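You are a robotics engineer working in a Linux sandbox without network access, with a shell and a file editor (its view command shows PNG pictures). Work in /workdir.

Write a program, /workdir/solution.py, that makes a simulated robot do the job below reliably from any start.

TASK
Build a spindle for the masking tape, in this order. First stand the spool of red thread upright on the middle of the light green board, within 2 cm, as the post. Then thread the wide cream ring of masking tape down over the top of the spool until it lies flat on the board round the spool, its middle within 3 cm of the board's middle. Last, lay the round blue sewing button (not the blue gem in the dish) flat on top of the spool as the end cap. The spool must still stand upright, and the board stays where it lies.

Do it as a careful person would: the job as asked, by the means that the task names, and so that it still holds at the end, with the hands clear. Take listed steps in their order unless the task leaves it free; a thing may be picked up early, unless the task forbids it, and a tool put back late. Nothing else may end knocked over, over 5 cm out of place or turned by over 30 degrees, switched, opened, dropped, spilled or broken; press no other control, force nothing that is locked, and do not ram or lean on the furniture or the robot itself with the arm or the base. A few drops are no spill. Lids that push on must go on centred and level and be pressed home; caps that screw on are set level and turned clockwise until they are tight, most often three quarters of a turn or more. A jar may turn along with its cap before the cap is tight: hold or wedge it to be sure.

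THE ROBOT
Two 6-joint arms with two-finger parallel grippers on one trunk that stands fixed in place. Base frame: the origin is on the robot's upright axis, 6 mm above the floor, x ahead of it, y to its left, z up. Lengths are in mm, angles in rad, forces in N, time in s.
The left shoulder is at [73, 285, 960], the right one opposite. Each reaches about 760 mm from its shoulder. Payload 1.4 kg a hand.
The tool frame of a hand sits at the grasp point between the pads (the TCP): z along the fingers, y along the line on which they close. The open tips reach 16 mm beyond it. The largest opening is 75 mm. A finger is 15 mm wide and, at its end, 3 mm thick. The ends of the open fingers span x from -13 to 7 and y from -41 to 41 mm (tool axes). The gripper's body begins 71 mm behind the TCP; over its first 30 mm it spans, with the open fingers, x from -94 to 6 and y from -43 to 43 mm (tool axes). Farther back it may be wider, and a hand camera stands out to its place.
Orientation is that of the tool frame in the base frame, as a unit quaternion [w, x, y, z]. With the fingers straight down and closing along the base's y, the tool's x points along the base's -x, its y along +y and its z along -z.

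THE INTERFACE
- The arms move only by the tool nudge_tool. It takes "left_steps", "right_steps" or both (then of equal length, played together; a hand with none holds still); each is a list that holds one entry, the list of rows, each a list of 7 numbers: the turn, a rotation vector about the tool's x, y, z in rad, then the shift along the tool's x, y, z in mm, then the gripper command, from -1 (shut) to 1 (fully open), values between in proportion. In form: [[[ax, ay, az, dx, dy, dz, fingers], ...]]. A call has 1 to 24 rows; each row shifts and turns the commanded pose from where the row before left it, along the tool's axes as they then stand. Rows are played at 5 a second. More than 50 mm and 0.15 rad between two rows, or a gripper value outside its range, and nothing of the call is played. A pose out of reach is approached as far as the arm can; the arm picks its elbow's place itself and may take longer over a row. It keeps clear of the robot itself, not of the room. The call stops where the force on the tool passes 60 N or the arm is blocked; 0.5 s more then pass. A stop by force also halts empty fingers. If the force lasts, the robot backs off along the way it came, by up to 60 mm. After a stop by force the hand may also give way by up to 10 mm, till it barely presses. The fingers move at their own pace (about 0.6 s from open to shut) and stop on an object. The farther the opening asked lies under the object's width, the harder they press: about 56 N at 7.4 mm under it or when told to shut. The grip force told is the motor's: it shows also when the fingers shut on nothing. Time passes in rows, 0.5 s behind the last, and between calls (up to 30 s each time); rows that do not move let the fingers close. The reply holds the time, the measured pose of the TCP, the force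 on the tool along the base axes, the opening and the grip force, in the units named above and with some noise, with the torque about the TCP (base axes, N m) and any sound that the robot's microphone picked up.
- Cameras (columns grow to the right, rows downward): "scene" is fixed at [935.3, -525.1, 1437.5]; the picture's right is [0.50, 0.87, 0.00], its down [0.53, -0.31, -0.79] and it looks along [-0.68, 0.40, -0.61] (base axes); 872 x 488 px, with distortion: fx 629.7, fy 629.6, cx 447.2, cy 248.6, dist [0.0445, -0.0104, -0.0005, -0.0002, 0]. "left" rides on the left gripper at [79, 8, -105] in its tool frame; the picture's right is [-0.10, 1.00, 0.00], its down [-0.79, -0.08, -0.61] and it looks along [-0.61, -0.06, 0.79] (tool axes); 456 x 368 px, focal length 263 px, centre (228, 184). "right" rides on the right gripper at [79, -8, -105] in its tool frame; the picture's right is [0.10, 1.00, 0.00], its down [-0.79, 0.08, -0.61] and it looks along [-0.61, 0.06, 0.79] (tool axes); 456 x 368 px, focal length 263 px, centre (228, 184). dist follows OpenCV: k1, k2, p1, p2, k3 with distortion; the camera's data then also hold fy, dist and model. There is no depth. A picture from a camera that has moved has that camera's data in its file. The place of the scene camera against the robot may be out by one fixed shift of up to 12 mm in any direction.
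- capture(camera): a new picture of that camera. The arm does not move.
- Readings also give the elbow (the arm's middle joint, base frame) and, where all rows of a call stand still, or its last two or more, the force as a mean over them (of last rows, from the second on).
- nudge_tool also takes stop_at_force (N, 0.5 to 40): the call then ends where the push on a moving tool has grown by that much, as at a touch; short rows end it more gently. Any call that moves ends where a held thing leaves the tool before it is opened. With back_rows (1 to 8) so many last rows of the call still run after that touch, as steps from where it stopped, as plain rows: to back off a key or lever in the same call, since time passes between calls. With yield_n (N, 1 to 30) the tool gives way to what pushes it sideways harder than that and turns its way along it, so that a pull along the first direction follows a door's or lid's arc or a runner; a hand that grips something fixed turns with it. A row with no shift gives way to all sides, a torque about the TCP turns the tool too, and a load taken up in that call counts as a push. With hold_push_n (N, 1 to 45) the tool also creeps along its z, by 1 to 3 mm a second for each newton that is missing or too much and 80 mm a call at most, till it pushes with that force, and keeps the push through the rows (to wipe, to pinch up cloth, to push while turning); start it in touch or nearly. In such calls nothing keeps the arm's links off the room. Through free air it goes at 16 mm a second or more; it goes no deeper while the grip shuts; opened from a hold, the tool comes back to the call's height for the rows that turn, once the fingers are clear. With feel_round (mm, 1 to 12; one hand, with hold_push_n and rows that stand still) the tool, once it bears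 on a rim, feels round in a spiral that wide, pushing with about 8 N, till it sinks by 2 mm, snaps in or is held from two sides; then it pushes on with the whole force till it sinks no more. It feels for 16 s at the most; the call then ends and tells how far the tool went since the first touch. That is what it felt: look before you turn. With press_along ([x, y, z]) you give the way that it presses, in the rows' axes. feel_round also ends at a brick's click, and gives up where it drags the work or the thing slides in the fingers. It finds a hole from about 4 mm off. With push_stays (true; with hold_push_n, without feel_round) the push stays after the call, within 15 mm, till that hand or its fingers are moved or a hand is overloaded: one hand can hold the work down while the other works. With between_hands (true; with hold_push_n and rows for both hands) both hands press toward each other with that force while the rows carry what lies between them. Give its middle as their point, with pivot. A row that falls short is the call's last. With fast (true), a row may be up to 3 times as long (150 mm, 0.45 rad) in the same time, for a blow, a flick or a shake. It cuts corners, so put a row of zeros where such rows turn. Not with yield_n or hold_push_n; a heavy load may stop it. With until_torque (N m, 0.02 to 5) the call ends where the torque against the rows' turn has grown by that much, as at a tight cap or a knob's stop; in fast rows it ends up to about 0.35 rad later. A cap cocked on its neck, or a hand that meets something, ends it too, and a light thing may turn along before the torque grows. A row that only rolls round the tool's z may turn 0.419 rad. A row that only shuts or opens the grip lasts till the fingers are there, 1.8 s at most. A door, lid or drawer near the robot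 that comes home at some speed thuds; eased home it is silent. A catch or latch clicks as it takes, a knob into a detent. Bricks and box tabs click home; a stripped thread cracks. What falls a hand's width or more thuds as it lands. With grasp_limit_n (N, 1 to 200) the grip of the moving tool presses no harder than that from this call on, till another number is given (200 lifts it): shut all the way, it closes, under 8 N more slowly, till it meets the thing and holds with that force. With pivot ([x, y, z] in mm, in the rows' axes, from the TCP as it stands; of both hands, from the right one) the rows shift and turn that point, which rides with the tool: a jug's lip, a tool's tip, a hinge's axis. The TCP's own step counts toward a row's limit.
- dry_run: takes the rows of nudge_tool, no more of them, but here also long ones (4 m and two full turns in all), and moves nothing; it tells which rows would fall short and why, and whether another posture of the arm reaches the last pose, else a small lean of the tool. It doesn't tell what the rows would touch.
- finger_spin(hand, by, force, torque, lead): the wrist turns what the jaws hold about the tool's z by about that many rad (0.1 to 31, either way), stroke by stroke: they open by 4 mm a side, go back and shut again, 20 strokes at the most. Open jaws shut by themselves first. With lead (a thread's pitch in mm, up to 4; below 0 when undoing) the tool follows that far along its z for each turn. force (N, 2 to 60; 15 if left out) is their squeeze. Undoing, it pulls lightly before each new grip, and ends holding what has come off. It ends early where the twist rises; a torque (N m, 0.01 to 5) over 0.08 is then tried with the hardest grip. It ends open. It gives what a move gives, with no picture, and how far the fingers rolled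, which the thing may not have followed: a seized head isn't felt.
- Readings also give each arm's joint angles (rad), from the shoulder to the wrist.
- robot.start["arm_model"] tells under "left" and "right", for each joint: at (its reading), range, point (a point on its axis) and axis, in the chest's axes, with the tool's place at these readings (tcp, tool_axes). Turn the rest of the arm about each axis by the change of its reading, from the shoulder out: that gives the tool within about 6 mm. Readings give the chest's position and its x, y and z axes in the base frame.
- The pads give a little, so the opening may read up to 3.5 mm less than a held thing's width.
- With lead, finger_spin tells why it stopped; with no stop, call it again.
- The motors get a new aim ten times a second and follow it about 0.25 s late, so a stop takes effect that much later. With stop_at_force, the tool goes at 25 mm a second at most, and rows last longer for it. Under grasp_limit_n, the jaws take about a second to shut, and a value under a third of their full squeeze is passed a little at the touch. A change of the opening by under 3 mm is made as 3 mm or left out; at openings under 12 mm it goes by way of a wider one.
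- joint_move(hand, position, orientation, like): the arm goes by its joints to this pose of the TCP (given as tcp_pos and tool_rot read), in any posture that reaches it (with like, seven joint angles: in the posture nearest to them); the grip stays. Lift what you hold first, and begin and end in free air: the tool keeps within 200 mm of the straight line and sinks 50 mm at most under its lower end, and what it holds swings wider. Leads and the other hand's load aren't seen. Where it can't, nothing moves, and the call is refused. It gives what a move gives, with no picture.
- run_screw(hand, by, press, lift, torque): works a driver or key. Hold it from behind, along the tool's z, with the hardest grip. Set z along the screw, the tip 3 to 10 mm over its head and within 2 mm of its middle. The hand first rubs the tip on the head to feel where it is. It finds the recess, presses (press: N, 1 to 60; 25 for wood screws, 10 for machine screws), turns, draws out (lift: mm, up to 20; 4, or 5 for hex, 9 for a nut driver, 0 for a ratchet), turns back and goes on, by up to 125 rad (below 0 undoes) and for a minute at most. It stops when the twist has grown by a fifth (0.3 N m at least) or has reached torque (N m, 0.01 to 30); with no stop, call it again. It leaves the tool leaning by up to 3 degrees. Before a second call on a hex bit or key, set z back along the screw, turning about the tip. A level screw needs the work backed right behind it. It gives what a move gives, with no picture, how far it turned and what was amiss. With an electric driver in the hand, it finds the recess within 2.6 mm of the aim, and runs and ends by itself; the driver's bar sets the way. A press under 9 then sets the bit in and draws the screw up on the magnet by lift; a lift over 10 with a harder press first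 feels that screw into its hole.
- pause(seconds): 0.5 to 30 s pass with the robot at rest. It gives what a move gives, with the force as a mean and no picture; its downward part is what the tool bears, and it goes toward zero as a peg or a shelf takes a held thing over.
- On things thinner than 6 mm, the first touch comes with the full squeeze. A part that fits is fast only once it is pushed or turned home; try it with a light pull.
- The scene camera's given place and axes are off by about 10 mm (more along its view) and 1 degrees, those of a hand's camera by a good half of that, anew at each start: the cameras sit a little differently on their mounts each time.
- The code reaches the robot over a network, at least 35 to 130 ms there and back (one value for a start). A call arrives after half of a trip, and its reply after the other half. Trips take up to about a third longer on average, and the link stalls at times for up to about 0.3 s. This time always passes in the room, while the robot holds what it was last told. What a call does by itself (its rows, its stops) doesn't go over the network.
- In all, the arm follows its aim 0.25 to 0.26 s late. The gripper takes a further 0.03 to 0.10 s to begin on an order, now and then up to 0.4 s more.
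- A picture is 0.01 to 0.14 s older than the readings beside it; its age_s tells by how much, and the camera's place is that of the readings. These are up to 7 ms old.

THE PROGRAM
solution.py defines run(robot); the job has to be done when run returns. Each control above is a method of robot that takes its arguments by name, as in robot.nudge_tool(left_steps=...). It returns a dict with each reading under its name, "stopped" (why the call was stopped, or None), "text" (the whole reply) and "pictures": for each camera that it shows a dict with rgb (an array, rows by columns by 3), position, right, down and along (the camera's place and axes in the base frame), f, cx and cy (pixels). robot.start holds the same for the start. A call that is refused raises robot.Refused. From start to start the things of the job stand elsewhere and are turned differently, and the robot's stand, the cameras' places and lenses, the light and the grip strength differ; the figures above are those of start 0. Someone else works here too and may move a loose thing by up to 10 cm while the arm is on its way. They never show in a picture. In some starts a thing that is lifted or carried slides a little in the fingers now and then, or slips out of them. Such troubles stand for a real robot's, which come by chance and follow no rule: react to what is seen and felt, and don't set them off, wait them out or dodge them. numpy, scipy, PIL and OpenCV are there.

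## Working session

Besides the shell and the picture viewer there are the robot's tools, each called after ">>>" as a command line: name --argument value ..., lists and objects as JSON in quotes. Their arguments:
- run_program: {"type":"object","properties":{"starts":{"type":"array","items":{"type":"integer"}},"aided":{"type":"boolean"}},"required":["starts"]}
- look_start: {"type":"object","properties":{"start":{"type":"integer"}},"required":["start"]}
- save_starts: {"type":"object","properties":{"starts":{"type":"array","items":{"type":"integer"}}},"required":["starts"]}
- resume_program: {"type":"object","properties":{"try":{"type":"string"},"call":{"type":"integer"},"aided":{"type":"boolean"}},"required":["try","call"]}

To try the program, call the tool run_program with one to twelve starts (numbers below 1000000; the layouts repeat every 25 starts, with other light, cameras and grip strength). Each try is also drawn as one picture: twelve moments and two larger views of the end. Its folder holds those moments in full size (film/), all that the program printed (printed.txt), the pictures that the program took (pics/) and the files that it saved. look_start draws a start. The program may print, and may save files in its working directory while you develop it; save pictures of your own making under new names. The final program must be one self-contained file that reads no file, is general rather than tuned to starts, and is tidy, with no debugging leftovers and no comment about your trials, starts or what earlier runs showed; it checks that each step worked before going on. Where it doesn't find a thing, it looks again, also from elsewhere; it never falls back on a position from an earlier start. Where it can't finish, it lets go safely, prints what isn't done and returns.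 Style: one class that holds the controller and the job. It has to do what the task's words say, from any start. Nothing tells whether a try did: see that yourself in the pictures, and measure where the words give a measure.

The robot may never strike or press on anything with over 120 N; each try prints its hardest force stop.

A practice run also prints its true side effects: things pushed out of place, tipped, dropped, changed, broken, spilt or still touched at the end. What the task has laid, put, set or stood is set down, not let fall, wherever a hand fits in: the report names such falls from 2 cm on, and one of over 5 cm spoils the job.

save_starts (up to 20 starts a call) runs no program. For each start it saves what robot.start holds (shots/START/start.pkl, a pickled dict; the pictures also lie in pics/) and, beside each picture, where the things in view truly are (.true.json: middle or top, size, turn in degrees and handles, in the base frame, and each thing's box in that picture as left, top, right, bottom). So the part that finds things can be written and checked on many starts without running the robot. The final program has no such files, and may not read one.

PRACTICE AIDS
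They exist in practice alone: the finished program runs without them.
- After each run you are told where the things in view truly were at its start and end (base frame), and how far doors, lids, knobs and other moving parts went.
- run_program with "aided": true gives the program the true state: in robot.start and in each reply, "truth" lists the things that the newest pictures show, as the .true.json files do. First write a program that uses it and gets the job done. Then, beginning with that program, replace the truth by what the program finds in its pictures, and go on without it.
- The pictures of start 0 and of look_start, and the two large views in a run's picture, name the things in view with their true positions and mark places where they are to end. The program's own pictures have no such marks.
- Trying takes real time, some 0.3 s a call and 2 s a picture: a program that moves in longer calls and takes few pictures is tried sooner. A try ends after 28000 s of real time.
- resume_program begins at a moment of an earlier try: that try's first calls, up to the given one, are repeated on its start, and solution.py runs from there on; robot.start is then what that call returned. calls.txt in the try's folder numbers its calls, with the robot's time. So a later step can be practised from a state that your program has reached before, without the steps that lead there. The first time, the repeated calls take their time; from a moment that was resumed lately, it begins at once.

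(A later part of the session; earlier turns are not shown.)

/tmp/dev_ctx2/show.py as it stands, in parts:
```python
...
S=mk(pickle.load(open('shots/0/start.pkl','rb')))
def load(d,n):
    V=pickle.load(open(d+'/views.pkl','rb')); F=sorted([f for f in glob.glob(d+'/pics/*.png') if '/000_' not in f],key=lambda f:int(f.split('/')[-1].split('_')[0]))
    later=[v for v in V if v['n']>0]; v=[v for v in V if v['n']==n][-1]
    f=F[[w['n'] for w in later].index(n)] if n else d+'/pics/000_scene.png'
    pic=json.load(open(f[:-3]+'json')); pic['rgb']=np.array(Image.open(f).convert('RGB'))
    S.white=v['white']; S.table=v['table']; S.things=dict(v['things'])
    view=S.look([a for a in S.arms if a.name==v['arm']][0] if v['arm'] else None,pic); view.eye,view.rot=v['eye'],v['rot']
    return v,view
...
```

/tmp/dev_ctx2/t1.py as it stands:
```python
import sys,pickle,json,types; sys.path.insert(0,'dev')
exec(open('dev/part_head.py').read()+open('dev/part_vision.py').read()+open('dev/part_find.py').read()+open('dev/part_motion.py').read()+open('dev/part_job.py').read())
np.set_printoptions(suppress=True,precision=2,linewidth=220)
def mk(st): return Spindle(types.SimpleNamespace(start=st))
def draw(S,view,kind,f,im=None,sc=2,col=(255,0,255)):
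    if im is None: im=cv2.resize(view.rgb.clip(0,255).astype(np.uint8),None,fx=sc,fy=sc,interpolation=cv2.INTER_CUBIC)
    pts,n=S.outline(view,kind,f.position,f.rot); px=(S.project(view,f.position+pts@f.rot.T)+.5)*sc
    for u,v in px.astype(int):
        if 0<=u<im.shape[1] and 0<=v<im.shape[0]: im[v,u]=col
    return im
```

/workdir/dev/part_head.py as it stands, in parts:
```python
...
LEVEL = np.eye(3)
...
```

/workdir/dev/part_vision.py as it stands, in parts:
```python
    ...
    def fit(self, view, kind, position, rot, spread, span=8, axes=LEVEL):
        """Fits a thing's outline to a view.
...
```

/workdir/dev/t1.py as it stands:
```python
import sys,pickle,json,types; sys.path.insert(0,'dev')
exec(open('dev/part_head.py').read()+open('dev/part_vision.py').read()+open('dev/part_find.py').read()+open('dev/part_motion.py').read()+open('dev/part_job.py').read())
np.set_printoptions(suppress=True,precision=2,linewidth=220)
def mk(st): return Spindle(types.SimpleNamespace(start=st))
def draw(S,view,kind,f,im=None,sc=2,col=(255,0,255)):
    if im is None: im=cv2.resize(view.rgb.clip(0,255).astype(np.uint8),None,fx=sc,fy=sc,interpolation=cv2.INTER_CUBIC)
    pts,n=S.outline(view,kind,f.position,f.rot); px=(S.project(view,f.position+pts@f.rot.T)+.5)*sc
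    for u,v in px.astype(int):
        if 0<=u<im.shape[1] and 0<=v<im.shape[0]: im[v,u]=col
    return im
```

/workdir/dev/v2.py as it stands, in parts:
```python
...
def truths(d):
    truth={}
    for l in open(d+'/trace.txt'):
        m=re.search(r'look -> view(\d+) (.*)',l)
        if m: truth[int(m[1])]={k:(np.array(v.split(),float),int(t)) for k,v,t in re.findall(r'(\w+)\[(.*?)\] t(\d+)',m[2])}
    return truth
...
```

>>> run_program --starts '[3,6,9,4,2,5,7,8,10,11,12,13]' --aided true

```text
start 3: the program ran to its end; ended at 182 s after 128 calls; force stops 0; side effects: none; picture: runs/010_start3/film.png
truly, at the start (base frame, mm): thread spool middle [669.0, -220.0, 804.0], turned 30.0 degrees; small green backdrop board middle [582.0, 36.0, 784.0], turned -121.0 degrees; masking tape middle [551.0, -293.0, 795.0], turned 41.0 degrees; button middle [517.0, 297.0, 784.0], turned 70.0 degrees
truly, at the end (base frame, mm): thread spool middle [593.0, 31.0, 808.0], turned 54.0 degrees; small green backdrop board middle [582.0, 36.0, 784.0], turned -121.0 degrees; masking tape middle [598.0, 43.0, 799.0], turned 75.0 degrees; button middle [517.0, 297.0, 784.0], turned 70.0 degrees
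truly, parts that move: rubber roll turns from 0 (shut) to 360 (open) degrees: 0 at the start, 0 to 0 on the way, 0 at the end; kitchen scale tare button slides from 0 (shut) to 2 (open) mm: -0 at the start, -0 to -0 on the way, -0 at the end
Trying again: the left arm was stopped: out of reach
Not done: spool, button (the spool is out of reach)
calls 128 real 196

start 6: the program ran to its end; ended at 214 s after 150 calls; force stops 0; side effects: none; picture: runs/010_start6/film.png
truly, at the start (base frame, mm): thread spool middle [722.0, -231.0, 804.0], turned 46.0 degrees; small green backdrop board middle [597.0, 115.0, 785.0], turned -105.0 degrees; masking tape middle [601.0, -281.0, 795.0], turned -166.0 degrees; button middle [618.0, 353.0, 785.0], turned -150.0 degrees
truly, at the end (base frame, mm): thread spool middle [605.0, 117.0, 808.0], turned 99.0 degrees; small green backdrop board middle [597.0, 115.0, 785.0], turned -105.0 degrees; masking tape middle [609.0, 119.0, 799.0], turned -119.0 degrees; button middle [603.0, 118.0, 832.0], turned -174.0 degrees
truly, parts that move: rubber roll turns from 0 (shut) to 360 (open) degrees: 0 at the start, 0 to 0 on the way, 0 at the end; kitchen scale tare button slides from 0 (shut) to 2 (open) mm: -0 at the start, -0 to -0 on the way, -0 at the end
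Trying again: the tape is not where it was
The spindle is built.
calls 150 real 229

start 9: the program ran to its end; ended at 685 s after 476 calls; force stops 0; side effects: none; picture: runs/010_start9/film.png
truly, at the start (base frame, mm): thread spool middle [653.0, -268.0, 803.0], turned 5.0 degrees; small green backdrop board middle [567.0, 23.0, 784.0], turned -107.0 degrees; masking tape middle [517.0, -294.0, 794.0], turned -69.0 degrees; button middle [674.0, 244.0, 783.0], turned 136.0 degrees
truly, at the end (base frame, mm): thread spool middle [653.0, -268.0, 803.0], turned 5.0 degrees; small green backdrop board middle [567.0, 23.0, 784.0], turned -107.0 degrees; masking tape middle [517.0, -294.0, 794.0], turned -69.0 degrees; button middle [674.0, 244.0, 783.0], turned 136.0 degrees
Trying again: the spool is not where it was
Trying again: the spool is not where it was
Trying again: the spool is not where it was
Trying again: the spool is not where it was
Trying again: the spool is not where it was
Trying again: the spool is not where it was
Trying again: the spool is not where it was
Trying again: the spool is not where it was
Trying again: the spool is not where it was
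Trying again: the spool is not where it was
Trying again: the spool is not where it was
Trying again: the spool is not where it was
Trying again: the spool is not where it was
Trying again: the spool is not where it was
Trying again: the spool is not where it was
Trying again: the spool is not where it was
Trying again: the spool is not where it was
Trying again: the spool is not where it was
Trying again: the spool is not where it was
Trying again: the spool is not where it was
Trying again: the spool is not where it was
Trying again: the spool is not where it was
Trying again: the spool is not where it was
Not done: spool, tape, button (too many attempts)
calls 476 real 600

start 4: the program ran to its end; ended at 695 s after 442 calls; force stops 0; side effects: none; picture: runs/010_start4/film.png
truly, at the start (base frame, mm): thread spool middle [705.0, -81.0, 792.0], turned 138.0 degrees; small green backdrop board middle [450.0, 51.0, 773.0], turned 125.0 degrees; masking tape middle [529.0, -316.0, 783.0], turned 89.0 degrees; button middle [384.0, 384.0, 773.0], turned 158.0 degrees; spoon middle [658.0, 70.0, 780.0], turned -76.0 degrees; soaking bowl middle [705.0, 246.0, 800.0], turned -84.0 degrees
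truly, at the end (base frame, mm): thread spool middle [705.0, -81.0, 792.0], turned 138.0 degrees; small green backdrop board middle [450.0, 51.0, 773.0], turned 125.0 degrees; masking tape middle [529.0, -316.0, 783.0], turned 89.0 degrees; button middle [384.0, 384.0, 773.0], turned 158.0 degrees; soaking bowl middle [705.0, 246.0, 800.0], turned -84.0 degrees
truly, parts that move: rubber roll turns from 0 (shut) to 360 (open) degrees: 0 at the start, 0 to 0 on the way, 0 at the end
Trying again: the spool is not where it was
Trying again: the spool is not where it was
Trying again: the spool is not where it was
Trying again: the spool is not where it was
Trying again: the spool is not where it was
Trying again: the spool is not where it was
Trying again: the spool is not where it was
Trying again: the spool is not where it was
Trying again: the spool is not where it was
Trying again: the spool is not where it was
Trying again: the spool is not where it was
Trying again: the spool is not where it was
Trying again: the spool is not where it was
Trying again: the spool is not where it was
Trying again: the spool is not where it was
Trying again: the spool is not where it was
Trying again: the spool is not where it was
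Trying again: the spool is not where it was
Trying again: the spool is not where it was
Trying again: the spool is not where it was
Trying again: the spool is not where it was
Trying again: the spool is not where it was
Trying again: the spool is not where it was
Not done: spool, tape, button (too many attempts)
calls 442 real 614

start 2: the program ran to its end; ended at 180 s after 143 calls; force stops 0; side effects: none; picture: runs/010_start2/film.png
truly, at the start (base frame, mm): thread spool middle [616.0, -294.0, 798.0], turned -37.0 degrees; small green backdrop board middle [474.0, -9.0, 779.0], turned 82.0 degrees; masking tape middle [445.0, -300.0, 789.0], turned 155.0 degrees; button middle [445.0, 248.0, 778.0], turned 151.0 degrees; spoon middle [618.0, -87.0, 785.0], turned -87.0 degrees
truly, at the end (base frame, mm): thread spool middle [483.0, -7.0, 802.0], turned -3.0 degrees; small green backdrop board middle [474.0, -9.0, 779.0], turned 82.0 degrees; masking tape middle [483.0, 1.0, 793.0], turned -162.0 degrees; button middle [484.0, -9.0, 825.0], turned 121.0 degrees; spoon middle [618.0, -87.0, 785.0], turned -87.0 degrees
truly, parts that move: rubber roll turns from 0 (shut) to 360 (open) degrees: 0 at the start, 0 to 0 on the way, 0 at the end; kitchen scale tare button slides from 0 (shut) to 2 (open) mm: -0 at the start, -0 to -0 on the way, -0 at the end
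Trying again: the tape is not where it was
The spindle is built.
calls 143 real 191

start 5: the program ran to its end; ended at 179 s after 137 calls; force stops 0; side effects: none; picture: runs/010_start5/film.png
truly, at the start (base frame, mm): thread spool middle [606.0, -303.0, 801.0], turned 48.0 degrees; small green backdrop board middle [442.0, -9.0, 782.0], turned 105.0 degrees; masking tape middle [442.0, -426.0, 792.0], turned 150.0 degrees; button middle [337.0, 279.0, 782.0], turned -80.0 degrees; spoon middle [662.0, -19.0, 789.0], turned -80.0 degrees
truly, at the end (base frame, mm): thread spool middle [445.0, -11.0, 805.0], turned 84.0 degrees; small green backdrop board middle [442.0, -9.0, 782.0], turned 105.0 degrees; masking tape middle [445.0, -8.0, 796.0], turned -157.0 degrees; button middle [449.0, -16.0, 829.0], turned -115.0 degrees
truly, parts that move: rubber roll turns from 0 (shut) to 360 (open) degrees: 0 at the start, 0 to 0 on the way, 0 at the end; kitchen scale tare button slides from 0 (shut) to 2 (open) mm: -0 at the start, -0 to -0 on the way, -0 at the end
The spindle is built.
calls 137 real 185

start 7: the program ran to its end; ended at 207 s after 157 calls; force stops 0; side effects: none; picture: runs/010_start7/film.png
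truly, at the start (base frame, mm): thread spool middle [632.0, -377.0, 806.0], turned -156.0 degrees; small green backdrop board middle [557.0, -24.0, 787.0], turned -96.0 degrees; masking tape middle [503.0, -264.0, 797.0], turned -1.0 degrees; button middle [573.0, 251.0, 787.0], turned -108.0 degrees
truly, at the end (base frame, mm): thread spool middle [564.0, -20.0, 810.0], turned -119.0 degrees; small green backdrop board middle [557.0, -24.0, 787.0], turned -96.0 degrees; masking tape middle [567.0, -12.0, 801.0], turned 22.0 degrees; button middle [562.0, -19.0, 834.0], turned -136.0 degrees
truly, parts that move: rubber roll turns from 0 (shut) to 360 (open) degrees: 0 at the start, 0 to 0 on the way, 0 at the end; kitchen scale tare button slides from 0 (shut) to 2 (open) mm: -0 at the start, -0 to -0 on the way, -0 at the end
The spindle is built.
calls 157 real 218

start 8: the program ran to its end; ended at 205 s after 177 calls; force stops 0; side effects: none; picture: runs/010_start8/film.png
truly, at the start (base frame, mm): thread spool middle [618.0, -230.0, 795.0], turned -49.0 degrees; small green backdrop board middle [514.0, -8.0, 776.0], turned 94.0 degrees; masking tape middle [542.0, -402.0, 786.0], turned 58.0 degrees; button middle [403.0, 117.0, 776.0], turned -114.0 degrees; spoon middle [696.0, -51.0, 783.0], turned -86.0 degrees
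truly, at the end (base frame, mm): thread spool middle [524.0, -7.0, 799.0], turned -25.0 degrees; small green backdrop board middle [516.0, -9.0, 776.0], turned 93.0 degrees; masking tape middle [522.0, -3.0, 790.0], turned 107.0 degrees; button middle [524.0, -9.0, 823.0], turned -173.0 degrees
truly, parts that move: kitchen scale tare button slides from 0 (shut) to 2 (open) mm: -0 at the start, -0 to -0 on the way, -0 at the end; rubber roll turns from 0 (shut) to 360 (open) degrees: 0 at the start, 0 to 0 on the way, 0 at the end
Trying again: the button is not where it was
Trying again: the fingers missed the button
The spindle is built.
calls 177 real 211

start 10: the program ran to its end; ended at 157 s after 119 calls; force stops 0; side effects: none; picture: runs/010_start10/film.png
truly, at the start (base frame, mm): thread spool middle [520.0, -152.0, 793.0], turned -61.0 degrees; small green backdrop board middle [460.0, 37.0, 773.0], turned -92.0 degrees; masking tape middle [481.0, -266.0, 784.0], turned 103.0 degrees; button middle [466.0, 239.0, 773.0], turned 18.0 degrees; spoon middle [625.0, 31.0, 780.0], turned -84.0 degrees
truly, at the end (base frame, mm): thread spool middle [461.0, 41.0, 797.0], turned -39.0 degrees; small green backdrop board middle [460.0, 37.0, 773.0], turned -92.0 degrees; masking tape middle [458.0, 49.0, 788.0], turned 144.0 degrees; button middle [460.0, 41.0, 820.0], turned -7.0 degrees; soaking bowl middle [696.0, 198.0, 801.0], turned -92.0 degrees
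truly, parts that move: kitchen scale tare button slides from 0 (shut) to 2 (open) mm: -0 at the start, -0 to -0 on the way, -0 at the end
The spindle is built.
calls 119 real 173

start 11: the program ran to its end; ended at 207 s after 152 calls; force stops 0; side effects: none; picture: runs/010_start11/film.png
truly, at the start (base frame, mm): thread spool middle [583.0, -101.0, 799.0], turned -8.0 degrees; small green backdrop board middle [468.0, 46.0, 780.0], turned -89.0 degrees; masking tape middle [537.0, -315.0, 790.0], turned 2.0 degrees; button middle [409.0, 305.0, 780.0], turned -12.0 degrees; spoon middle [633.0, 49.0, 787.0], turned -81.0 degrees; soaking bowl middle [695.0, 220.0, 807.0], turned -89.0 degrees
truly, at the end (base frame, mm): thread spool middle [470.0, 42.0, 803.0], turned 12.0 degrees; small green backdrop board middle [468.0, 46.0, 780.0], turned -89.0 degrees; masking tape middle [469.0, 49.0, 794.0], turned 60.0 degrees; button middle [471.0, 40.0, 827.0], turned -45.0 degrees; soaking bowl middle [695.0, 220.0, 807.0], turned -89.0 degrees
truly, parts that move: kitchen scale tare button slides from 0 (shut) to 2 (open) mm: -0 at the start, -0 to -0 on the way, -0 at the end
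Trying again: the tape slipped out of the fingers
Trying again: the tape slipped out of the fingers
Trying again: the tape slipped out of the fingers
The spindle is built.
calls 152 real 223

start 12: the program ran to its end; ended at 755 s after 521 calls; force stops 0; side effects: none; picture: runs/010_start12/film.png
truly, at the start (base frame, mm): thread spool middle [640.0, -211.0, 811.0], turned 103.0 degrees; small green backdrop board middle [460.0, -8.0, 792.0], turned -102.0 degrees; masking tape middle [519.0, -430.0, 802.0], turned -89.0 degrees; button middle [490.0, 278.0, 792.0], turned 118.0 degrees
truly, at the end (base frame, mm): thread spool middle [640.0, -211.0, 811.0], turned 103.0 degrees; small green backdrop board middle [460.0, -8.0, 792.0], turned -102.0 degrees; masking tape middle [519.0, -430.0, 802.0], turned -89.0 degrees; button middle [490.0, 278.0, 792.0], turned 118.0 degrees
truly, parts that move: rubber roll turns from 0 (shut) to 360 (open) degrees: 0 at the start, 0 to 0 on the way, 0 at the end
Trying again: the spool is not where it was
Trying again: the spool is not where it was
Trying again: the spool is not where it was
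Trying again: the spool is not where it was
Trying again: the spool is not where it was
Trying again: the spool is not where it was
Trying again: the spool is not where it was
Trying again: the spool is not where it was
Trying again: the spool is not where it was
Trying again: the spool is not where it was
Trying again: the spool is not where it was
Trying again: the spool is not where it was
Trying again: the spool is not where it was
Trying again: the spool is not where it was
Trying again: the spool is not where it was
Trying again: the spool is not where it was
Trying again: the spool is not where it was
Trying again: the spool is not where it was
Trying again: the spool is not where it was
Trying again: the spool is not where it was
Trying again: the spool is not where it was
Trying again: the spool is not where it was
Trying again: the spool is not where it was
Not done: spool, tape, button (too many attempts)
calls 521 real 652

start 13: the program ran to its end; ended at 170 s after 120 calls; force stops 0; side effects: none; picture: runs/010_start13/film.png
truly, at the start (base frame, mm): thread spool middle [571.0, -194.0, 800.0], turned -131.0 degrees; small green backdrop board middle [431.0, 89.0, 780.0], turned 105.0 degrees; masking tape middle [425.0, -274.0, 791.0], turned -123.0 degrees; button middle [353.0, 316.0, 780.0], turned 46.0 degrees; spoon middle [616.0, 52.0, 787.0], turned -80.0 degrees
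truly, at the end (base frame, mm): thread spool middle [435.0, 89.0, 804.0], turned -99.0 degrees; small green backdrop board middle [431.0, 89.0, 780.0], turned 105.0 degrees; masking tape middle [435.0, 96.0, 795.0], turned -84.0 degrees; button middle [435.0, 87.0, 827.0], turned 2.0 degrees; soaking bowl middle [675.0, 224.0, 808.0], turned -88.0 degrees
truly, parts that move: rubber roll turns from 0 (shut) to 360 (open) degrees: 0 at the start, 0 to 0 on the way, 0 at the end; kitchen scale tare button slides from 0 (shut) to 2 (open) mm: -0 at the start, -0 to -0 on the way, -0 at the end
Trying again: the button is not where it was
The spindle is built.
calls 120 real 177
```

```bash
cd /workdir; for s in 9 4 12; do cut -c1-170 runs/010_start$s/trace.txt | grep -v "solve_errors\|fit board" | sed -n '/pick(/,$p' | head -22; echo; done
```

```text
  #13 t18 pick(right, spool, 0.59, -1.00)
    #15 travel(right, [592.4 -282.4 940.8], R(p34.0), clearance=10, pace=30) -> None calls 1 err [-0.769 -2.804 -2.313]
    #16 look -> view16 spool[665.0 -287.2 808.9] t0 tape[529.0 -313.2 808.9] t0 button[686.0 224.8 808.7] t0
    #16 sight(view16, spool, [662.9 -280.0 809.4], within=140) -> <[664.7 -288.6 809.3] tilt 0.0 s0.87/0.87> 
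    #17 travel(right, [633.4 -289.2 882.7], R(p34.0), clearance=10, pace=12) -> None calls 1 err [-1.013 0.183 0.241]
    #18 look -> view18 spool[665.0 -287.2 808.9] t0 tape[529.0 -313.2 808.9] t0 button[686.0 224.8 808.7] t0
      #18 fit spool -> <[659.8 -286.8 808.9] tilt 0.0 s0.56/0.56> 
      #18 fit spool -> <[659.8 -286.8 808.9] tilt 0.0 s0.56/0.56> 
    #18 sight(view18, spool, [664.7 -288.6 809.3], within=140) -> None 
    XX #18 pick InterruptedError('the spool is not where it was')
#18 t25 free_hands()
  #20 move(right, [623.3 -289.2 919.4], R(p33.9), pace=15) -> None calls 1 err [0.597 0.263 0.681]
#20 t28 transfer(spool)
  #20 t28 search(spool)
    #21 look -> view21 spool[665.0 -287.2 808.9] t0 tape[529.0 -313.2 808.9] t0 button[686.0 224.8 808.7] t0
    #21 sight(view21, spool) -> None 
    #22 travel(right, [327.5 -331.5 995.4], R(p2.9), pace=40) -> None calls 1 err [-0.287 0.844 1.315]
    #23 look -> view23 spool[665.0 -287.2 808.9] t0 tape[529.0 -313.2 808.9] t0 button[686.0 224.8 808.7] t0
    #23 sight(view23, spool) -> None 
    #24 travel(right, [236.7 -519.5 995.4], R(p2.9), pace=40) -> None calls 1 err [-0.993 -0.808 0.385]
    #25 travel(left, [209.2 488.1 974.2], R(p2.9), pace=40) -> None calls 1 err [-0.389 -0.411 1.847]
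    #26 look -> view26 spool[665.0 -287.2 808.9] t0 tape[529.0 -313.2 808.9] t0 button[686.0 224.8 808.7] t0

  #13 t17 pick(right, spool, 0.84, -1.00)
    #15 travel(right, [608.8 -102.2 882.4], R(p48.0), clearance=10, pace=30) -> None calls 1 err [0.336 0.015 -1.629]
    #16 look -> view16 spool[701.3 -72.5 770.6] t0 tape[525.3 -307.5 770.6] t0 button[380.3 392.5 771.4] t0
    #16 sight(view16, spool, [696.9 -70.5 771.1], within=140) -> None 
    XX #16 pick InterruptedError('the spool is not where it was')
#16 t22 free_hands()
#16 t22 transfer(spool)
  #16 t22 search(spool)
    #17 look -> view17 spool[701.3 -72.5 770.6] t0 tape[525.3 -307.5 770.6] t0 button[380.3 392.5 771.4] t0
    #17 sight(view17, spool) -> None 
    #18 travel(right, [319.6 -295.2 965.2], R(p2.9), pace=40) -> None calls 1 err [-4.3 0.4 2.1]
    #19 look -> view19 spool[701.3 -72.5 770.6] t0 tape[525.3 -307.5 770.6] t0 button[380.3 392.5 771.4] t0
    #19 sight(view19, spool) -> None 
    #20 travel(right, [228.8 -483.2 965.2], R(p2.9), pace=40) -> None calls 1 err [2.116 -2.261 -0.236]
    #21 travel(left, [209.4 488.1 974.1], R(p2.9), pace=40) -> None calls 1 err [-0.370 0.611 0.159]
    #22 look -> view22 spool[701.3 -72.5 770.6] t0 tape[525.3 -307.5 770.6] t0 button[380.3 392.5 771.4] t0
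    #22 sight(view22, spool) -> None 
    #22 t33 calibrate(right)
    #23 travel(left, [300.2 300.1 974.1], R(p2.9), pace=40) -> None calls 1 err [-3.2 -0.3 -1.1]
    #24 travel(right, [398.4 26.5 941.2], R(p8.0), pace=40) -> None calls 1 err [-1.936 0.513 0.678]
    #25 look -> view25 spool[701.3 -72.5 770.6] t0 tape[525.3 -307.5 770.6] t0 button[380.3 392.5 771.4] t0
    #25 sight(view25, spool) -> <[701.0 -72.4 771.1] tilt 0.0 s0.96/0.40> 

  #13 t19 pick(right, spool, 0.49, -1.00)
    #15 travel(right, [609.3 -236.5 950.8], R(p28.0), clearance=10, pace=30) -> None calls 1 err [-0.475 -2.774 -2.003]
    #16 look -> view16 spool[678.6 -231.6 812.0] t0 tape[557.6 -450.6 812.0] t0 button[528.6 257.4 812.8] t0
    #16 sight(view16, spool, [668.0 -229.7 812.5], within=140) -> <[667.8 -237.8 812.4] tilt 0.0 s0.86/0.86> 
    #17 travel(right, [641.6 -240.5 888.9], R(p28.0), clearance=10, pace=12) -> None calls 1 err [2.056 0.894 1.294]
    #18 look -> view18 spool[678.6 -231.6 812.0] t0 tape[557.6 -450.6 812.0] t0 button[528.6 257.4 812.8] t0
    #18 sight(view18, spool, [667.8 -237.8 812.4], within=140) -> <[664.4 -237.8 812.2] tilt 0.0 s0.87/0.87> 
      #19 settle(right, [647.6 -239.6 877.0], R(p28.0), 4) -> None calls 0 err [0.531 -0.996 -0.853]
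    #19 move(right, [647.6 -239.6 877.0], R(p28.0), tolerance=4) -> None calls 1 err [0.531 -0.996 -0.853]
      #20 settle(right, [661.6 -238.1 844.5], R(p28.0), 2.50) -> None calls 0 err [0.421 0.105 0.862]
    #20 move(right, [661.6 -238.1 844.5], R(p28.0), tolerance=2.50) -> None calls 1 err [0.421 0.105 0.862]
    #21 look -> view21 spool[678.6 -231.6 812.0] t0 tape[557.6 -450.6 812.0] t0 button[528.6 257.4 812.8] t0
    #21 sight(view21, spool, [664.4 -237.8 812.2], within=140) -> None 
    XX #21 pick InterruptedError('the spool is not where it was')
#21 t30 free_hands()
  #23 move(right, [646.9 -239.3 922.5], R(p28.8), pace=15) -> None calls 1 err [-2.0 -0.5 -3.0]
#23 t33 transfer(spool)
  #23 t33 search(spool)
    #24 look -> view24 spool[678.6 -231.6 812.0] t0 tape[557.6 -450.6 812.0] t0 button[528.6 257.4 812.8] t0
    #24 sight(view24, spool) -> None 
    #25 travel(right, [339.8 -306.4 1003.0], R(p2.9), pace=40) -> None calls 1 err [-1.678 -0.323 0.708]
    #26 look -> view26 spool[678.6 -231.6 812.0] t0 tape[557.6 -450.6 812.0] t0 button[528.6 257.4 812.8] t0
```

```bash
cd /workdir; cut -c1-200 runs/010_start11/trace.txt | grep -v "solve_errors\|fit board" | sed -n '/transfer(tape/,$p' | head -110
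```

```text
#38 t50 transfer(tape)
  #38 plan(tape, [526.7 -315.7 802.3], [461.4 41.6 803.1]) -> (right, 0.35, -1.00) 
  #38 t50 pick(right, tape, 0.35, -1.00)
    #40 travel(right, [480.8 -271.9 936.2], R(p20.0), clearance=10, pace=30) -> None calls 1 err [-0.255 -0.462 1.311]
    #41 look -> view41 spool[461.9 36.6 802.6] t0 tape[528.9 -319.4 798.6] t0 button[400.9 300.6 799.4] t0
    #41 sight(view41, tape, [526.7 -315.7 802.3], within=140) -> <[531.3 -318.9 800.3] tilt 0.0 s0.96/0.96> 
    #42 travel(right, [509.7 -273.3 868.4], R(p20.0), clearance=10, pace=12) -> None calls 1 err [-2.631 -0.022 -1.429]
    #43 look -> view43 spool[461.9 36.6 802.6] t0 tape[528.9 -319.4 798.6] t0 button[400.9 300.6 799.4] t0
    #43 sight(view43, tape, [531.3 -318.9 800.3], within=140) -> <[532.3 -319.0 798.9] tilt 0.0 s0.97/0.91> 
      #44 settle(right, [517.5 -273.0 854.3], R(p20.0), 4) -> None calls 0 err [1.219 0.736 1.864]
    #44 move(right, [517.5 -273.0 854.3], R(p20.0), tolerance=4) -> None calls 1 err [1.219 0.736 1.864]
      #45 settle(right, [527.8 -272.4 820.1], R(p20.0), 2.50) -> None calls 0 err [-0.564 0.812 2.093]
    #45 move(right, [527.8 -272.4 820.1], R(p20.0), tolerance=2.50) -> None calls 1 err [-0.564 0.812 2.093]
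    #46 look -> view46 spool[461.9 36.6 802.6] t0 tape[528.9 -319.4 798.6] t0 button[400.9 300.6 799.4] t0
    #46 sight(view46, tape, [532.3 -319.0 798.9], within=140) -> <[532.4 -318.0 798.5] tilt 0.0 s0.94/0.82> 
    #47 grip(right, 35.00) -> 18.90 
      !! 48 stopped in row 6 (right hand): the held thing left the tool; the commanded pose is now the measured one ["right joints allow a turn about the tool's z of: [2.094, -2.094]", 'stopped in row
      XX #48 move InterruptedError('the tape slipped out of the fingers')
#48 t67 free_hands()
  #50 move(right, [515.5 -271.5 909.1], R(p20.2), pace=15) -> None calls 1 err [0.017 -0.107 0.997]
#50 t70 transfer(tape)
  #50 t70 search(tape)
    #51 look -> view51 spool[461.9 36.6 802.6] t0 tape[525.9 -320.4 798.6] t0 button[400.9 300.6 799.4] t0
    #51 sight(view51, tape) -> <[523.2 -316.3 802.0] tilt 0.0 s0.75/0.75> 
  #51 plan(tape, [523.2 -316.3 802.0], [461.4 41.6 803.1]) -> (right, 0.35, -1.00) 
  #51 t70 pick(right, tape, 0.35, -1.00)
    #53 travel(right, [477.3 -272.4 935.9], R(p20.0), clearance=10, pace=30) -> None calls 1 err [-0.797 -0.127 0.359]
    #54 look -> view54 spool[461.9 36.6 802.6] t0 tape[525.9 -320.4 798.6] t0 button[400.9 300.6 799.4] t0
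    #54 sight(view54, tape, [523.2 -316.3 802.0], within=140) -> <[528.5 -317.5 801.1] tilt 0.0 s0.96/0.96> 
    #55 travel(right, [506.7 -272.0 869.2], R(p20.0), clearance=10, pace=12) -> None calls 1 err [-2.549 -0.774 -1.203]
    #56 look -> view56 spool[461.9 36.6 802.6] t0 tape[525.9 -320.4 798.6] t0 button[400.9 300.6 799.4] t0
    #56 sight(view56, tape, [528.5 -317.5 801.1], within=140) -> <[529.1 -318.9 798.9] tilt 0.0 s0.96/0.91> 
      #57 settle(right, [514.1 -272.9 854.3], R(p20.0), 4) -> None calls 0 err [-1.480 -0.074 -0.699]
    #57 move(right, [514.1 -272.9 854.3], R(p20.0), tolerance=4) -> None calls 1 err [-1.480 -0.074 -0.699]
      #58 settle(right, [524.4 -272.3 820.1], R(p20.0), 2.50) -> None calls 0 err [-0.396 0.058 -0.062]
    #58 move(right, [524.4 -272.3 820.1], R(p20.0), tolerance=2.50) -> None calls 1 err [-0.396 0.058 -0.062]
    #59 look -> view59 spool[461.9 36.6 802.6] t0 tape[525.9 -320.4 798.6] t0 button[400.9 300.6 799.4] t0
    #59 sight(view59, tape, [529.1 -318.9 798.9], within=140) -> <[529.3 -318.5 798.1] tilt 0.0 s0.90/0.76> 
    #60 grip(right, 35.00) -> 18.90 
      !! 61 stopped in row 5 (right hand): the held thing left the tool; the commanded pose is now the measured one ["right joints allow a turn about the tool's z of: [2.094, -2.094]", 'stopped in row
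      XX #61 move InterruptedError('the tape slipped out of the fingers')
#61 t84 free_hands()
  #63 move(right, [512.5 -271.8 909.1], R(p19.4), pace=15) -> None calls 1 err [-0.840 -0.603 0.698]
#63 t88 transfer(tape)
  #63 t88 search(tape)
    #64 look -> view64 spool[461.9 36.6 802.6] t0 tape[517.9 -318.4 798.6] t0 button[400.9 300.6 799.4] t0
    #64 sight(view64, tape) -> <[515.9 -314.1 802.5] tilt 0.0 s0.75/0.75> 
  #64 plan(tape, [515.9 -314.1 802.5], [461.4 41.6 803.1]) -> (right, 0.35, -1.00) 
  #64 t88 pick(right, tape, 0.35, -1.00)
    #66 travel(right, [469.8 -270.5 936.4], R(p20.0), clearance=10, pace=30) -> None calls 1 err [-1.017 1.788 0.045]
    #67 look -> view67 spool[461.9 36.6 802.6] t0 tape[517.9 -318.4 798.6] t0 button[400.9 300.6 799.4] t0
    #67 sight(view67, tape, [515.9 -314.1 802.5], within=140) -> <[521.1 -315.6 801.1] tilt 0.0 s0.97/0.97> 
    #68 travel(right, [499.1 -270.2 869.2], R(p20.0), clearance=10, pace=12) -> None calls 1 err [-3.2 1.1 -2.1]
    #69 look -> view69 spool[461.9 36.6 802.6] t0 tape[517.9 -318.4 798.6] t0 button[400.9 300.6 799.4] t0
    #69 sight(view69, tape, [521.1 -315.6 801.1], within=140) -> <[520.8 -317.3 798.7] tilt 0.0 s0.96/0.91> 
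      #70 settle(right, [505.6 -271.5 854.1], R(p20.0), 4) -> None calls 0 err [1.673 0.083 1.055]
    #70 move(right, [505.6 -271.5 854.1], R(p20.0), tolerance=4) -> None calls 1 err [1.673 0.083 1.055]
      #71 settle(right, [515.9 -270.8 819.9], R(p20.0), 2.50) -> None calls 0 err [-0.637 1.095 -0.921]
    #71 move(right, [515.9 -270.8 819.9], R(p20.0), tolerance=2.50) -> None calls 1 err [-0.637 1.095 -0.921]
    #72 look -> view72 spool[461.9 36.6 802.6] t0 tape[517.9 -318.4 798.6] t0 button[400.9 300.6 799.4] t0
    #72 sight(view72, tape, [520.8 -317.3 798.7], within=140) -> <[521.5 -315.4 798.0] tilt 0.0 s0.92/0.78> 
    #73 grip(right, 35.00) -> 18.20 
    #74 move(right, [515.2 -269.7 849.0], R(p19.9)) -> None calls 1 err [-2.808 0.254 -2.879]
      #75 look -> view75 spool[461.9 36.6 802.6] t0 tape[514.9 -317.4 824.6] t1 button[400.9 300.6 799.4] t0
      #75 fit tape -> <[518.2 -315.1 825.1] tilt 1.5 s0.95/0.78> 
    #75 check_held(right) -> view75 tool [4.6 -46.0 20.6] world <[518.2 -315.1 825.1] tilt 1.5> w 18.2
  #75 t101 thread_tape(right)
      !! 76 stopped in row 6 (right hand): the held thing left the tool; the commanded pose is now the measured one ["right joints allow a turn about the tool's z of: [2.094, -2.094]", 'stopped in row
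      XX #76 travel InterruptedError('the tape slipped out of the fingers')
#76 t104 free_hands()
  #78 move(right, [515.0 -199.2 909.1], R(p19.4), pace=15) -> None calls 1 err [-0.539 0.646 -1.735]
#78 t107 transfer(tape)
  #78 t107 search(tape)
    #79 look -> view79 spool[461.9 36.6 802.6] t0 tape[523.9 -272.4 798.6] t0 button[400.9 300.6 799.4] t0
    #79 sight(view79, tape) -> <[521.2 -269.0 801.2] tilt 0.0 s0.79/0.78> 
  #79 plan(tape, [521.2 -269.0 801.2], [461.4 41.6 803.1]) -> (right, 0.35, -1.00) 
  #79 t107 pick(right, tape, 0.35, -1.00)
    #81 travel(right, [471.1 -230.1 935.1], R(p20.0), clearance=10, pace=30) -> None calls 1 err [-3.1 0.6 0.2]
    #82 look -> view82 spool[461.9 36.6 802.6] t0 tape[523.9 -272.4 798.6] t0 button[400.9 300.6 799.4] t0
    #82 sight(view82, tape, [521.2 -269.0 801.2], within=140) -> <[526.2 -272.6 800.6] tilt 0.0 s0.95/0.95> 
    #83 travel(right, [500.1 -229.4 868.7], R(p20.0), clearance=10, pace=12) -> None calls 1 err [-0.001 0.436 -1.960]
    #84 look -> view84 spool[461.9 36.6 802.6] t0 tape[523.9 -272.4 798.6] t0 button[400.9 300.6 799.4] t0
    #84 sight(view84, tape, [526.2 -272.6 800.6], within=140) -> <[526.5 -271.3 798.3] tilt 0.0 s0.95/0.90> 
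      #85 settle(right, [507.1 -227.0 853.6], R(p20.0), 4) -> None calls 0 err [0.813 -0.594 -1.487]
    #85 move(right, [507.1 -227.0 853.6], R(p20.0), tolerance=4) -> None calls 1 err [0.813 -0.594 -1.487]
      #86 settle(right, [517.3 -225.4 819.4], R(p20.0), 2.50) -> None calls 0 err [-0.070 0.421 -0.347]
    #86 move(right, [517.3 -225.4 819.4], R(p20.0), tolerance=2.50) -> None calls 1 err [-0.070 0.421 -0.347]
    #87 look -> view87 spool[461.9 36.6 802.6] t0 tape[523.9 -272.4 798.6] t0 button[400.9 300.6 799.4] t0
    #87 sight(view87, tape, [526.5 -271.3 798.3], within=140) -> <[527.0 -269.7 798.0] tilt 0.0 s0.91/0.76> 
    #88 grip(right, 35.00) -> 18.20 
    #89 move(right, [517.2 -225.0 849.1], R(p19.8)) -> None calls 1 err [-2.6 0.0 -3.2]
      #90 look -> view90 spool[461.9 36.6 802.6] t0 tape[520.9 -272.4 824.6] t1 button[400.9 300.6 799.4] t0
      #90 fit tape -> <[524.0 -269.9 825.4] tilt 1.1 s0.95/0.78> 
    #90 check_held(right) -> view90 tool [4.8 -45.9 20.0] world <[524.0 -269.9 825.4] tilt 1.1> w 18.2
  #90 t121 thread_tape(right)
    #91 travel(right, [499.0 -16.2 849.5], R(p20.0), clearance=16, pace=18) -> None calls 1 err [-2.9 -0.0 -4.4]
      #92 look -> view92 spool[461.9 36.6 802.6] t0 tape[525.9 -56.4 826.6] t3 button[400.9 300.6 799.4] t0
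      #92 fit tape -> <[524.3 -52.7 825.5] tilt 2.7 s0.97/0.80> 
    #92 check_held(right) -> view92 tool [2.8 -46.1 19.8] world <[524.3 -52.7 825.5] tilt 2.7> w 17.3
    #92 sight(view92, spool, [461.4 41.6 803.1], within=12) -> <[460.2 40.4 803.0] tilt 0.0 s0.87/0.87> 
      #94 settle(right, [498.4 -16.9 880.8], R(p17.4), 4) -> None calls 1 err [-1.432 0.870 -0.756]
    #94 move(right, [498.4 -16.9 880.8], R(p17.4), tolerance=4) -> None calls 2 err [-1.432 0.870 -0.756]
      #95 settle(right, [422.4 74.0 880.7], R(p17.4), 5) -> None calls 0 err [-3.1 1.8 -1.6]
    #95 move(right, [422.4 74.0 880.7], R(p17.4), tolerance=5, pace=14) -> None calls 1 err [-3.1 1.8 -1.6]
      #99 settle(right, [422.4 74.0 833.7], R(p17.4), 4) -> None calls 3 err [0.828 0.661 -0.316]
    #99 move(right, [422.4 74.0 833.7], R(p17.4), tolerance=4) -> None calls 4 err [0.828 0.661 -0.316]
      #100 look -> view100 spool[461.9 36.6 802.6] t0 tape[460.9 44.6 811.6] t1 button[400.9 300.6 799.4] t0
      #100 fit tape -> <[458.7 45.8 812.7] tilt 1.2 s0.93/0.72> 
    #100 check_held(right) -> view100 tool [2.1 -45.9 20.1] world <[458.7 45.8 812.7] tilt 1.2> w 16.3
    #100 settle(right, [422.3 73.4 834.2], R(p16.7), tolerance=3) -> None calls 0 err [0.978 1.286 -0.816]
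```

```bash
cd /workdir; sed -n 44,52p runs/010_start11/calls.txt | cut -c1-400; grep -n "!!" runs/010_start11/trace.txt | cut -c1-600; cut -c1-200 runs/010_start11/trace.txt | grep -v "solve_errors\|fit board" | sed -n '/#100 settle/,$p' | head -20; python dev/show.py 3 runs/010_start11 46 59 72 75 92 100
```

```text
44 59.3 s nudge_tool
45 61.1 s nudge_tool
46 61.2 s capture
47 64.1 s nudge_tool
48 67.1 s nudge_tool
49 68.3 s nudge_tool
50 69.9 s nudge_tool
51 70.0 s capture
52 71.7 s nudge_tool
90:      !! 48 stopped in row 6 (right hand): the held thing left the tool; the commanded pose is now the measured one ["right joints allow a turn about the tool's z of: [2.094, -2.094]", 'stopped in row 6 (right hand): the held thing left the tool; the commanded pose is now the measured one']
113:      !! 61 stopped in row 5 (right hand): the held thing left the tool; the commanded pose is now the measured one ["right joints allow a turn about the tool's z of: [2.094, -2.094]", 'stopped in row 5 (right hand): the held thing left the tool; the commanded pose is now the measured one']
141:      !! 76 stopped in row 6 (right hand): the held thing left the tool; the commanded pose is now the measured one ["right joints allow a turn about the tool's z of: [2.094, -2.094]", 'stopped in row 6 (right hand): the held thing left the tool; the commanded pose is now the measured one']
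    #100 settle(right, [422.3 73.4 834.2], R(p16.7), tolerance=3) -> None calls 0 err [0.978 1.286 -0.816]
      #101 move(right, [423.2 74.7 823.2], R(p17.0), pace=4) -> None calls 1 err [-0.001 0.062 1.885]
    #103 lower(right, 824.22) -> None calls 3 at [423.0 74.5 824.1] F [2.7, 1.8, 5.9]
      #106 move(right, [413.6 65.3 876.1], R(p17.1)) -> None calls 1 err [-2.1 -3.5 -0.7]
  #106 t145 inspect(right, (spool, tape))
    #107 move(right, [410.2 60.4 889.1], R(p16.4), pace=15) -> None calls 1 err [0.025 0.178 2.248]
    #108 travel(right, [423.5 21.7 922.6], R(p17.7), pace=40) -> None calls 1 err [-2.437 -0.409 -0.758]
    #109 look -> view109 spool[461.9 37.6 802.6] t0 tape[460.9 44.6 802.6] t0 button[400.9 300.6 799.4] t0
    #109 board_stays(view109) -> True 
    #109 sight(view109, spool, [459.9 41.6 803.1]) -> <[462.6 39.3 803.1] tilt 0.0 s0.83/0.77> 
    #109 sight(view109, tape, [462.6 39.3 803.1]) -> <[460.2 45.4 804.8] tilt 0.0 s0.85/0.82> 
#109 t148 free_hands()
#109 t148 transfer(button)
  #109 plan(button, [400.5 300.9 799.1], [462.6 39.3 846.1]) -> (left, 0.17, 1.00) 
  #109 t148 calibrate(left)
    #111 travel(right, [302.7 -309.0 994.8], R(p2.9), pace=40) -> None calls 1 err [0.273 1.226 1.750]
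    #112 travel(left, [347.1 104.7 1017.0], R(p15.7), pace=40) -> None calls 1 err [4.8 -4.2 -2.2]
    #113 look -> view113 spool[461.9 37.6 802.6] t0 tape[460.9 44.6 802.6] t0 button[400.9 300.6 799.4] t0
    #114 travel(left, [408.4 37.2 976.3], R(p4.0), pace=40) -> None calls 1 err [-1.169 -0.594 -1.064]
    #115 look -> view115 spool[461.9 37.6 802.6] t0 tape[460.9 44.6 802.6] t0 button[400.9 300.6 799.4] t0
```

View /tmp/m.png

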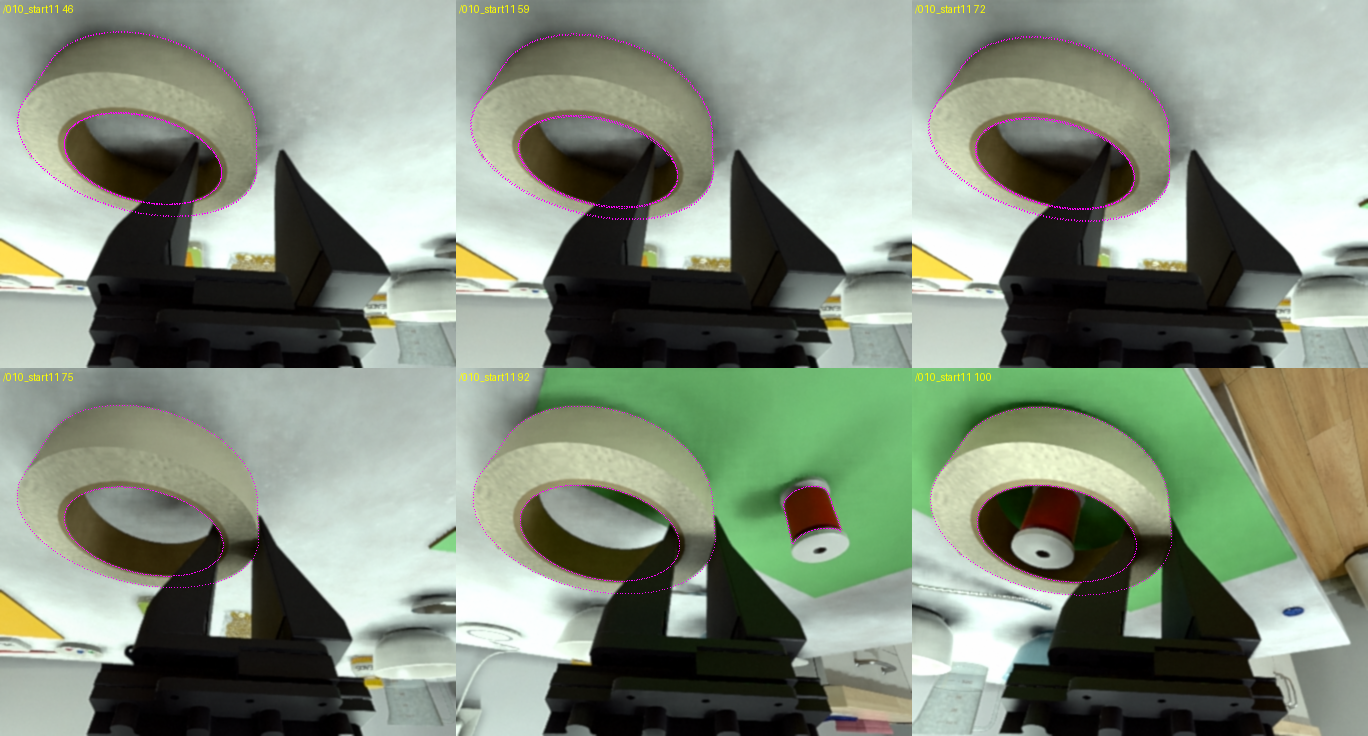

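```bash
cd /workdir; cat > dev/v4.py <<'EOF'
__name__="x"; exec(open("/workdir/dev/v2.py").read())
for a in sys.argv[1:]:
    d,n,k=a.split(':'); d='runs/'+d; n=int(n); v,view=load(d,n); t=truths(d)[n][k][0]
    for zs in (0.7,1.5,3,30):
        f=S.fit(view,k,t,LEVEL,np.array([30,30,zs,0,0,0])); print(a,zs,f and (f.position-t,round(f.bleed,2),round(f.score,2),round(f.share,2),np.sqrt(np.diag(f.covariance))[:3]))
EOF
python dev/v4.py 010_start9:16:spool 010_start9:18:spool 010_start4:16:spool 010_start12:16:spool 010_start12:18:spool 010_start12:21:spool; grep solve_errors runs/010_start12/trace.txt | head -5;  python dev/v2.py 010_start9:16:spool 010_start9:18:spool 010_start4:16:spool 010_start12:16:spool 010_start12:18:spool 010_start12:21:spool
```

```text
010_start9:16:spool 0.7 (array([ 0.2 , -1.38, -0.08]), np.float64(-0.56), np.float64(0.88), np.float64(0.88), array([0.8 , 0.08, 0.69]))
010_start9:16:spool 1.5 (array([ 0.49, -1.37, -0.34]), np.float64(-0.53), np.float64(0.89), np.float64(0.89), array([1.63, 0.09, 1.43]))
010_start9:16:spool 3 (array([ 1.25, -1.37, -1.02]), np.float64(-0.48), np.float64(0.89), np.float64(0.89), array([2.91, 0.09, 2.56]))
010_start9:16:spool 30 (array([ 4.15, -1.34, -3.56]), np.float64(-0.26), np.float64(0.91), np.float64(0.91), array([5.29, 0.1 , 4.66]))
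010_start9:18:spool 0.7 (array([-4.78,  0.47, -0.39]), np.float64(-1.4), np.float64(0.65), np.float64(0.65), array([0.89, 0.08, 0.67]))
010_start9:18:spool 1.5 (array([-3.49,  0.54, -1.35]), np.float64(-1.21), np.float64(0.87), np.float64(0.87), array([1.64, 0.11, 1.23]))
010_start9:18:spool 3 (array([-1.55,  0.64, -2.82]), np.float64(-0.93), np.float64(0.89), np.float64(0.89), array([2.39, 0.14, 1.8 ]))
010_start9:18:spool 30 (array([ 0.97,  0.78, -4.72]), np.float64(-0.58), np.float64(0.89), np.float64(0.89), array([3.16, 0.18, 2.38]))
010_start4:16:spool 0.7 (array([-24.63,  -5.4 ,  -0.59]), np.float64(-1.99), np.float64(0.25), np.float64(0.25), array([1.1 , 0.47, 0.67]))
010_start4:16:spool 1.5 (array([-21.91,  -4.26,  -2.29]), np.float64(-1.76), np.float64(0.38), np.float64(0.38), array([2.08, 0.88, 1.28]))
010_start4:16:spool 3 (array([-17.59,  -2.44,  -5.01]), np.float64(-1.35), np.float64(0.8), np.float64(0.8), array([3.18, 1.34, 1.96]))
010_start4:16:spool 30 (array([-10.35,   0.61,  -9.48]), np.float64(-0.73), np.float64(0.92), np.float64(0.92), array([4.63, 1.95, 2.86]))
010_start12:16:spool 0.7 (array([-10.33,  -6.12,  -0.09]), np.float64(-0.57), np.float64(0.86), np.float64(0.86), array([0.68, 0.12, 0.7 ]))
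010_start12:16:spool 1.5 (array([-10.06,  -6.08,  -0.38]), np.float64(-0.55), np.float64(0.86), np.float64(0.86), array([1.41, 0.2 , 1.45]))
010_start12:16:spool 3 (array([-9.2 , -5.97, -1.27]), np.float64(-0.48), np.float64(0.87), np.float64(0.87), array([2.59, 0.34, 2.68]))
010_start12:16:spool 30 (array([-4.82, -5.39, -5.8 ]), np.float64(-0.16), np.float64(0.89), np.float64(0.89), array([5.58, 0.72, 5.79]))
010_start12:18:spool 0.7 (array([-13.72,  -6.17,  -0.22]), np.float64(-0.9), np.float64(0.88), np.float64(0.88), array([0.79, 0.15, 0.68]))
010_start12:18:spool 1.5 (array([-13.01,  -6.05,  -0.84]), np.float64(-0.8), np.float64(0.89), np.float64(0.89), array([1.52, 0.26, 1.32]))
010_start12:18:spool 3 (array([-11.47,  -5.79,  -2.17]), np.float64(-0.59), np.float64(0.89), np.float64(0.89), array([2.35, 0.4 , 2.04]))
010_start12:18:spool 30 (array([-9.16, -5.41, -4.17]), np.float64(-0.28), np.float64(0.9), np.float64(0.9), array([3.31, 0.56, 2.88]))
010_start12:21:spool 0.7 (array([-17.97,  -6.29,  -0.94]), np.float64(-1.76), np.float64(0.26), np.float64(0.26), array([0.96, 0.18, 0.59]))
010_start12:21:spool 1.5 (array([-15.93,  -5.92,  -2.2 ]), np.float64(-1.31), np.float64(0.85), np.float64(0.85), array([1.47, 0.27, 0.91]))
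010_start12:21:spool 3 (array([-14.35,  -5.64,  -3.17]), np.float64(-0.98), np.float64(0.9), np.float64(0.9), array([1.79, 0.33, 1.11]))
010_start12:21:spool 30 (array([-13.38,  -5.46,  -3.77]), np.float64(-0.78), np.float64(0.92), np.float64(0.92), array([1.97, 0.36, 1.22]))
    #5 solve_errors -> [-3.4, 2.6, -4.2, 2.9, 2.5, -3.5, 0.1, -0.1, 0.0, 19.9, 2.8, 17.8, 0.5, 0.2, 2.7] misfit 4.4 n 1 tips 1 
    #7 solve_errors -> [-1.0, 0.1, -2.7, 3.7, 3.7, -0.9, 0.5, -0.5, -0.5, 36.0, -3.7, 11.6, -0.8, -0.5, 1.7] misfit 8.1 n 2 tips 2 
    #9 solve_errors -> [-0.3, -3.6, 5.9, -1.7, 4.3, 0.0, 2.7, -1.7, -0.1, 42.2, -3.6, 34.5, 0.5, -1.1, 2.7] misfit 12.3 n 3 tips 3 
    #11 solve_errors -> [-0.1, -3.6, 4.2, -0.3, 4.2, 0.0, 3.1, -1.6, 0.8, 42.4, -3.9, 29.7, 0.4, -0.1, 2.6] misfit 11.9 n 4 tips 4 
    #13 solve_errors -> [-0.1, -2.9, 2.6, 0.1, 4.2, -0.0, 3.0, -0.6, 0.2, 39.9, -6.2, 29.0, 0.7, 0.1, 2.7] misfit 10.8 n 5 tips 5 
010_start9:16:spool [ 0.1  -1.38 -0.  ] -0.5670695522987147
010_start9:18:spool [-5.29  0.44 -0.  ] -1.473841362565741
010_start4:16:spool [-25.5   -5.76  -0.  ] -2.0895234706981456
010_start12:16:spool [-10.42  -6.13  -0.  ] -0.5739920834625458
010_start12:18:spool [-13.98  -6.21  -0.  ] -0.9303136400818776
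010_start12:21:spool [-19.48  -6.56  -0.  ] -2.1193704023601403
```

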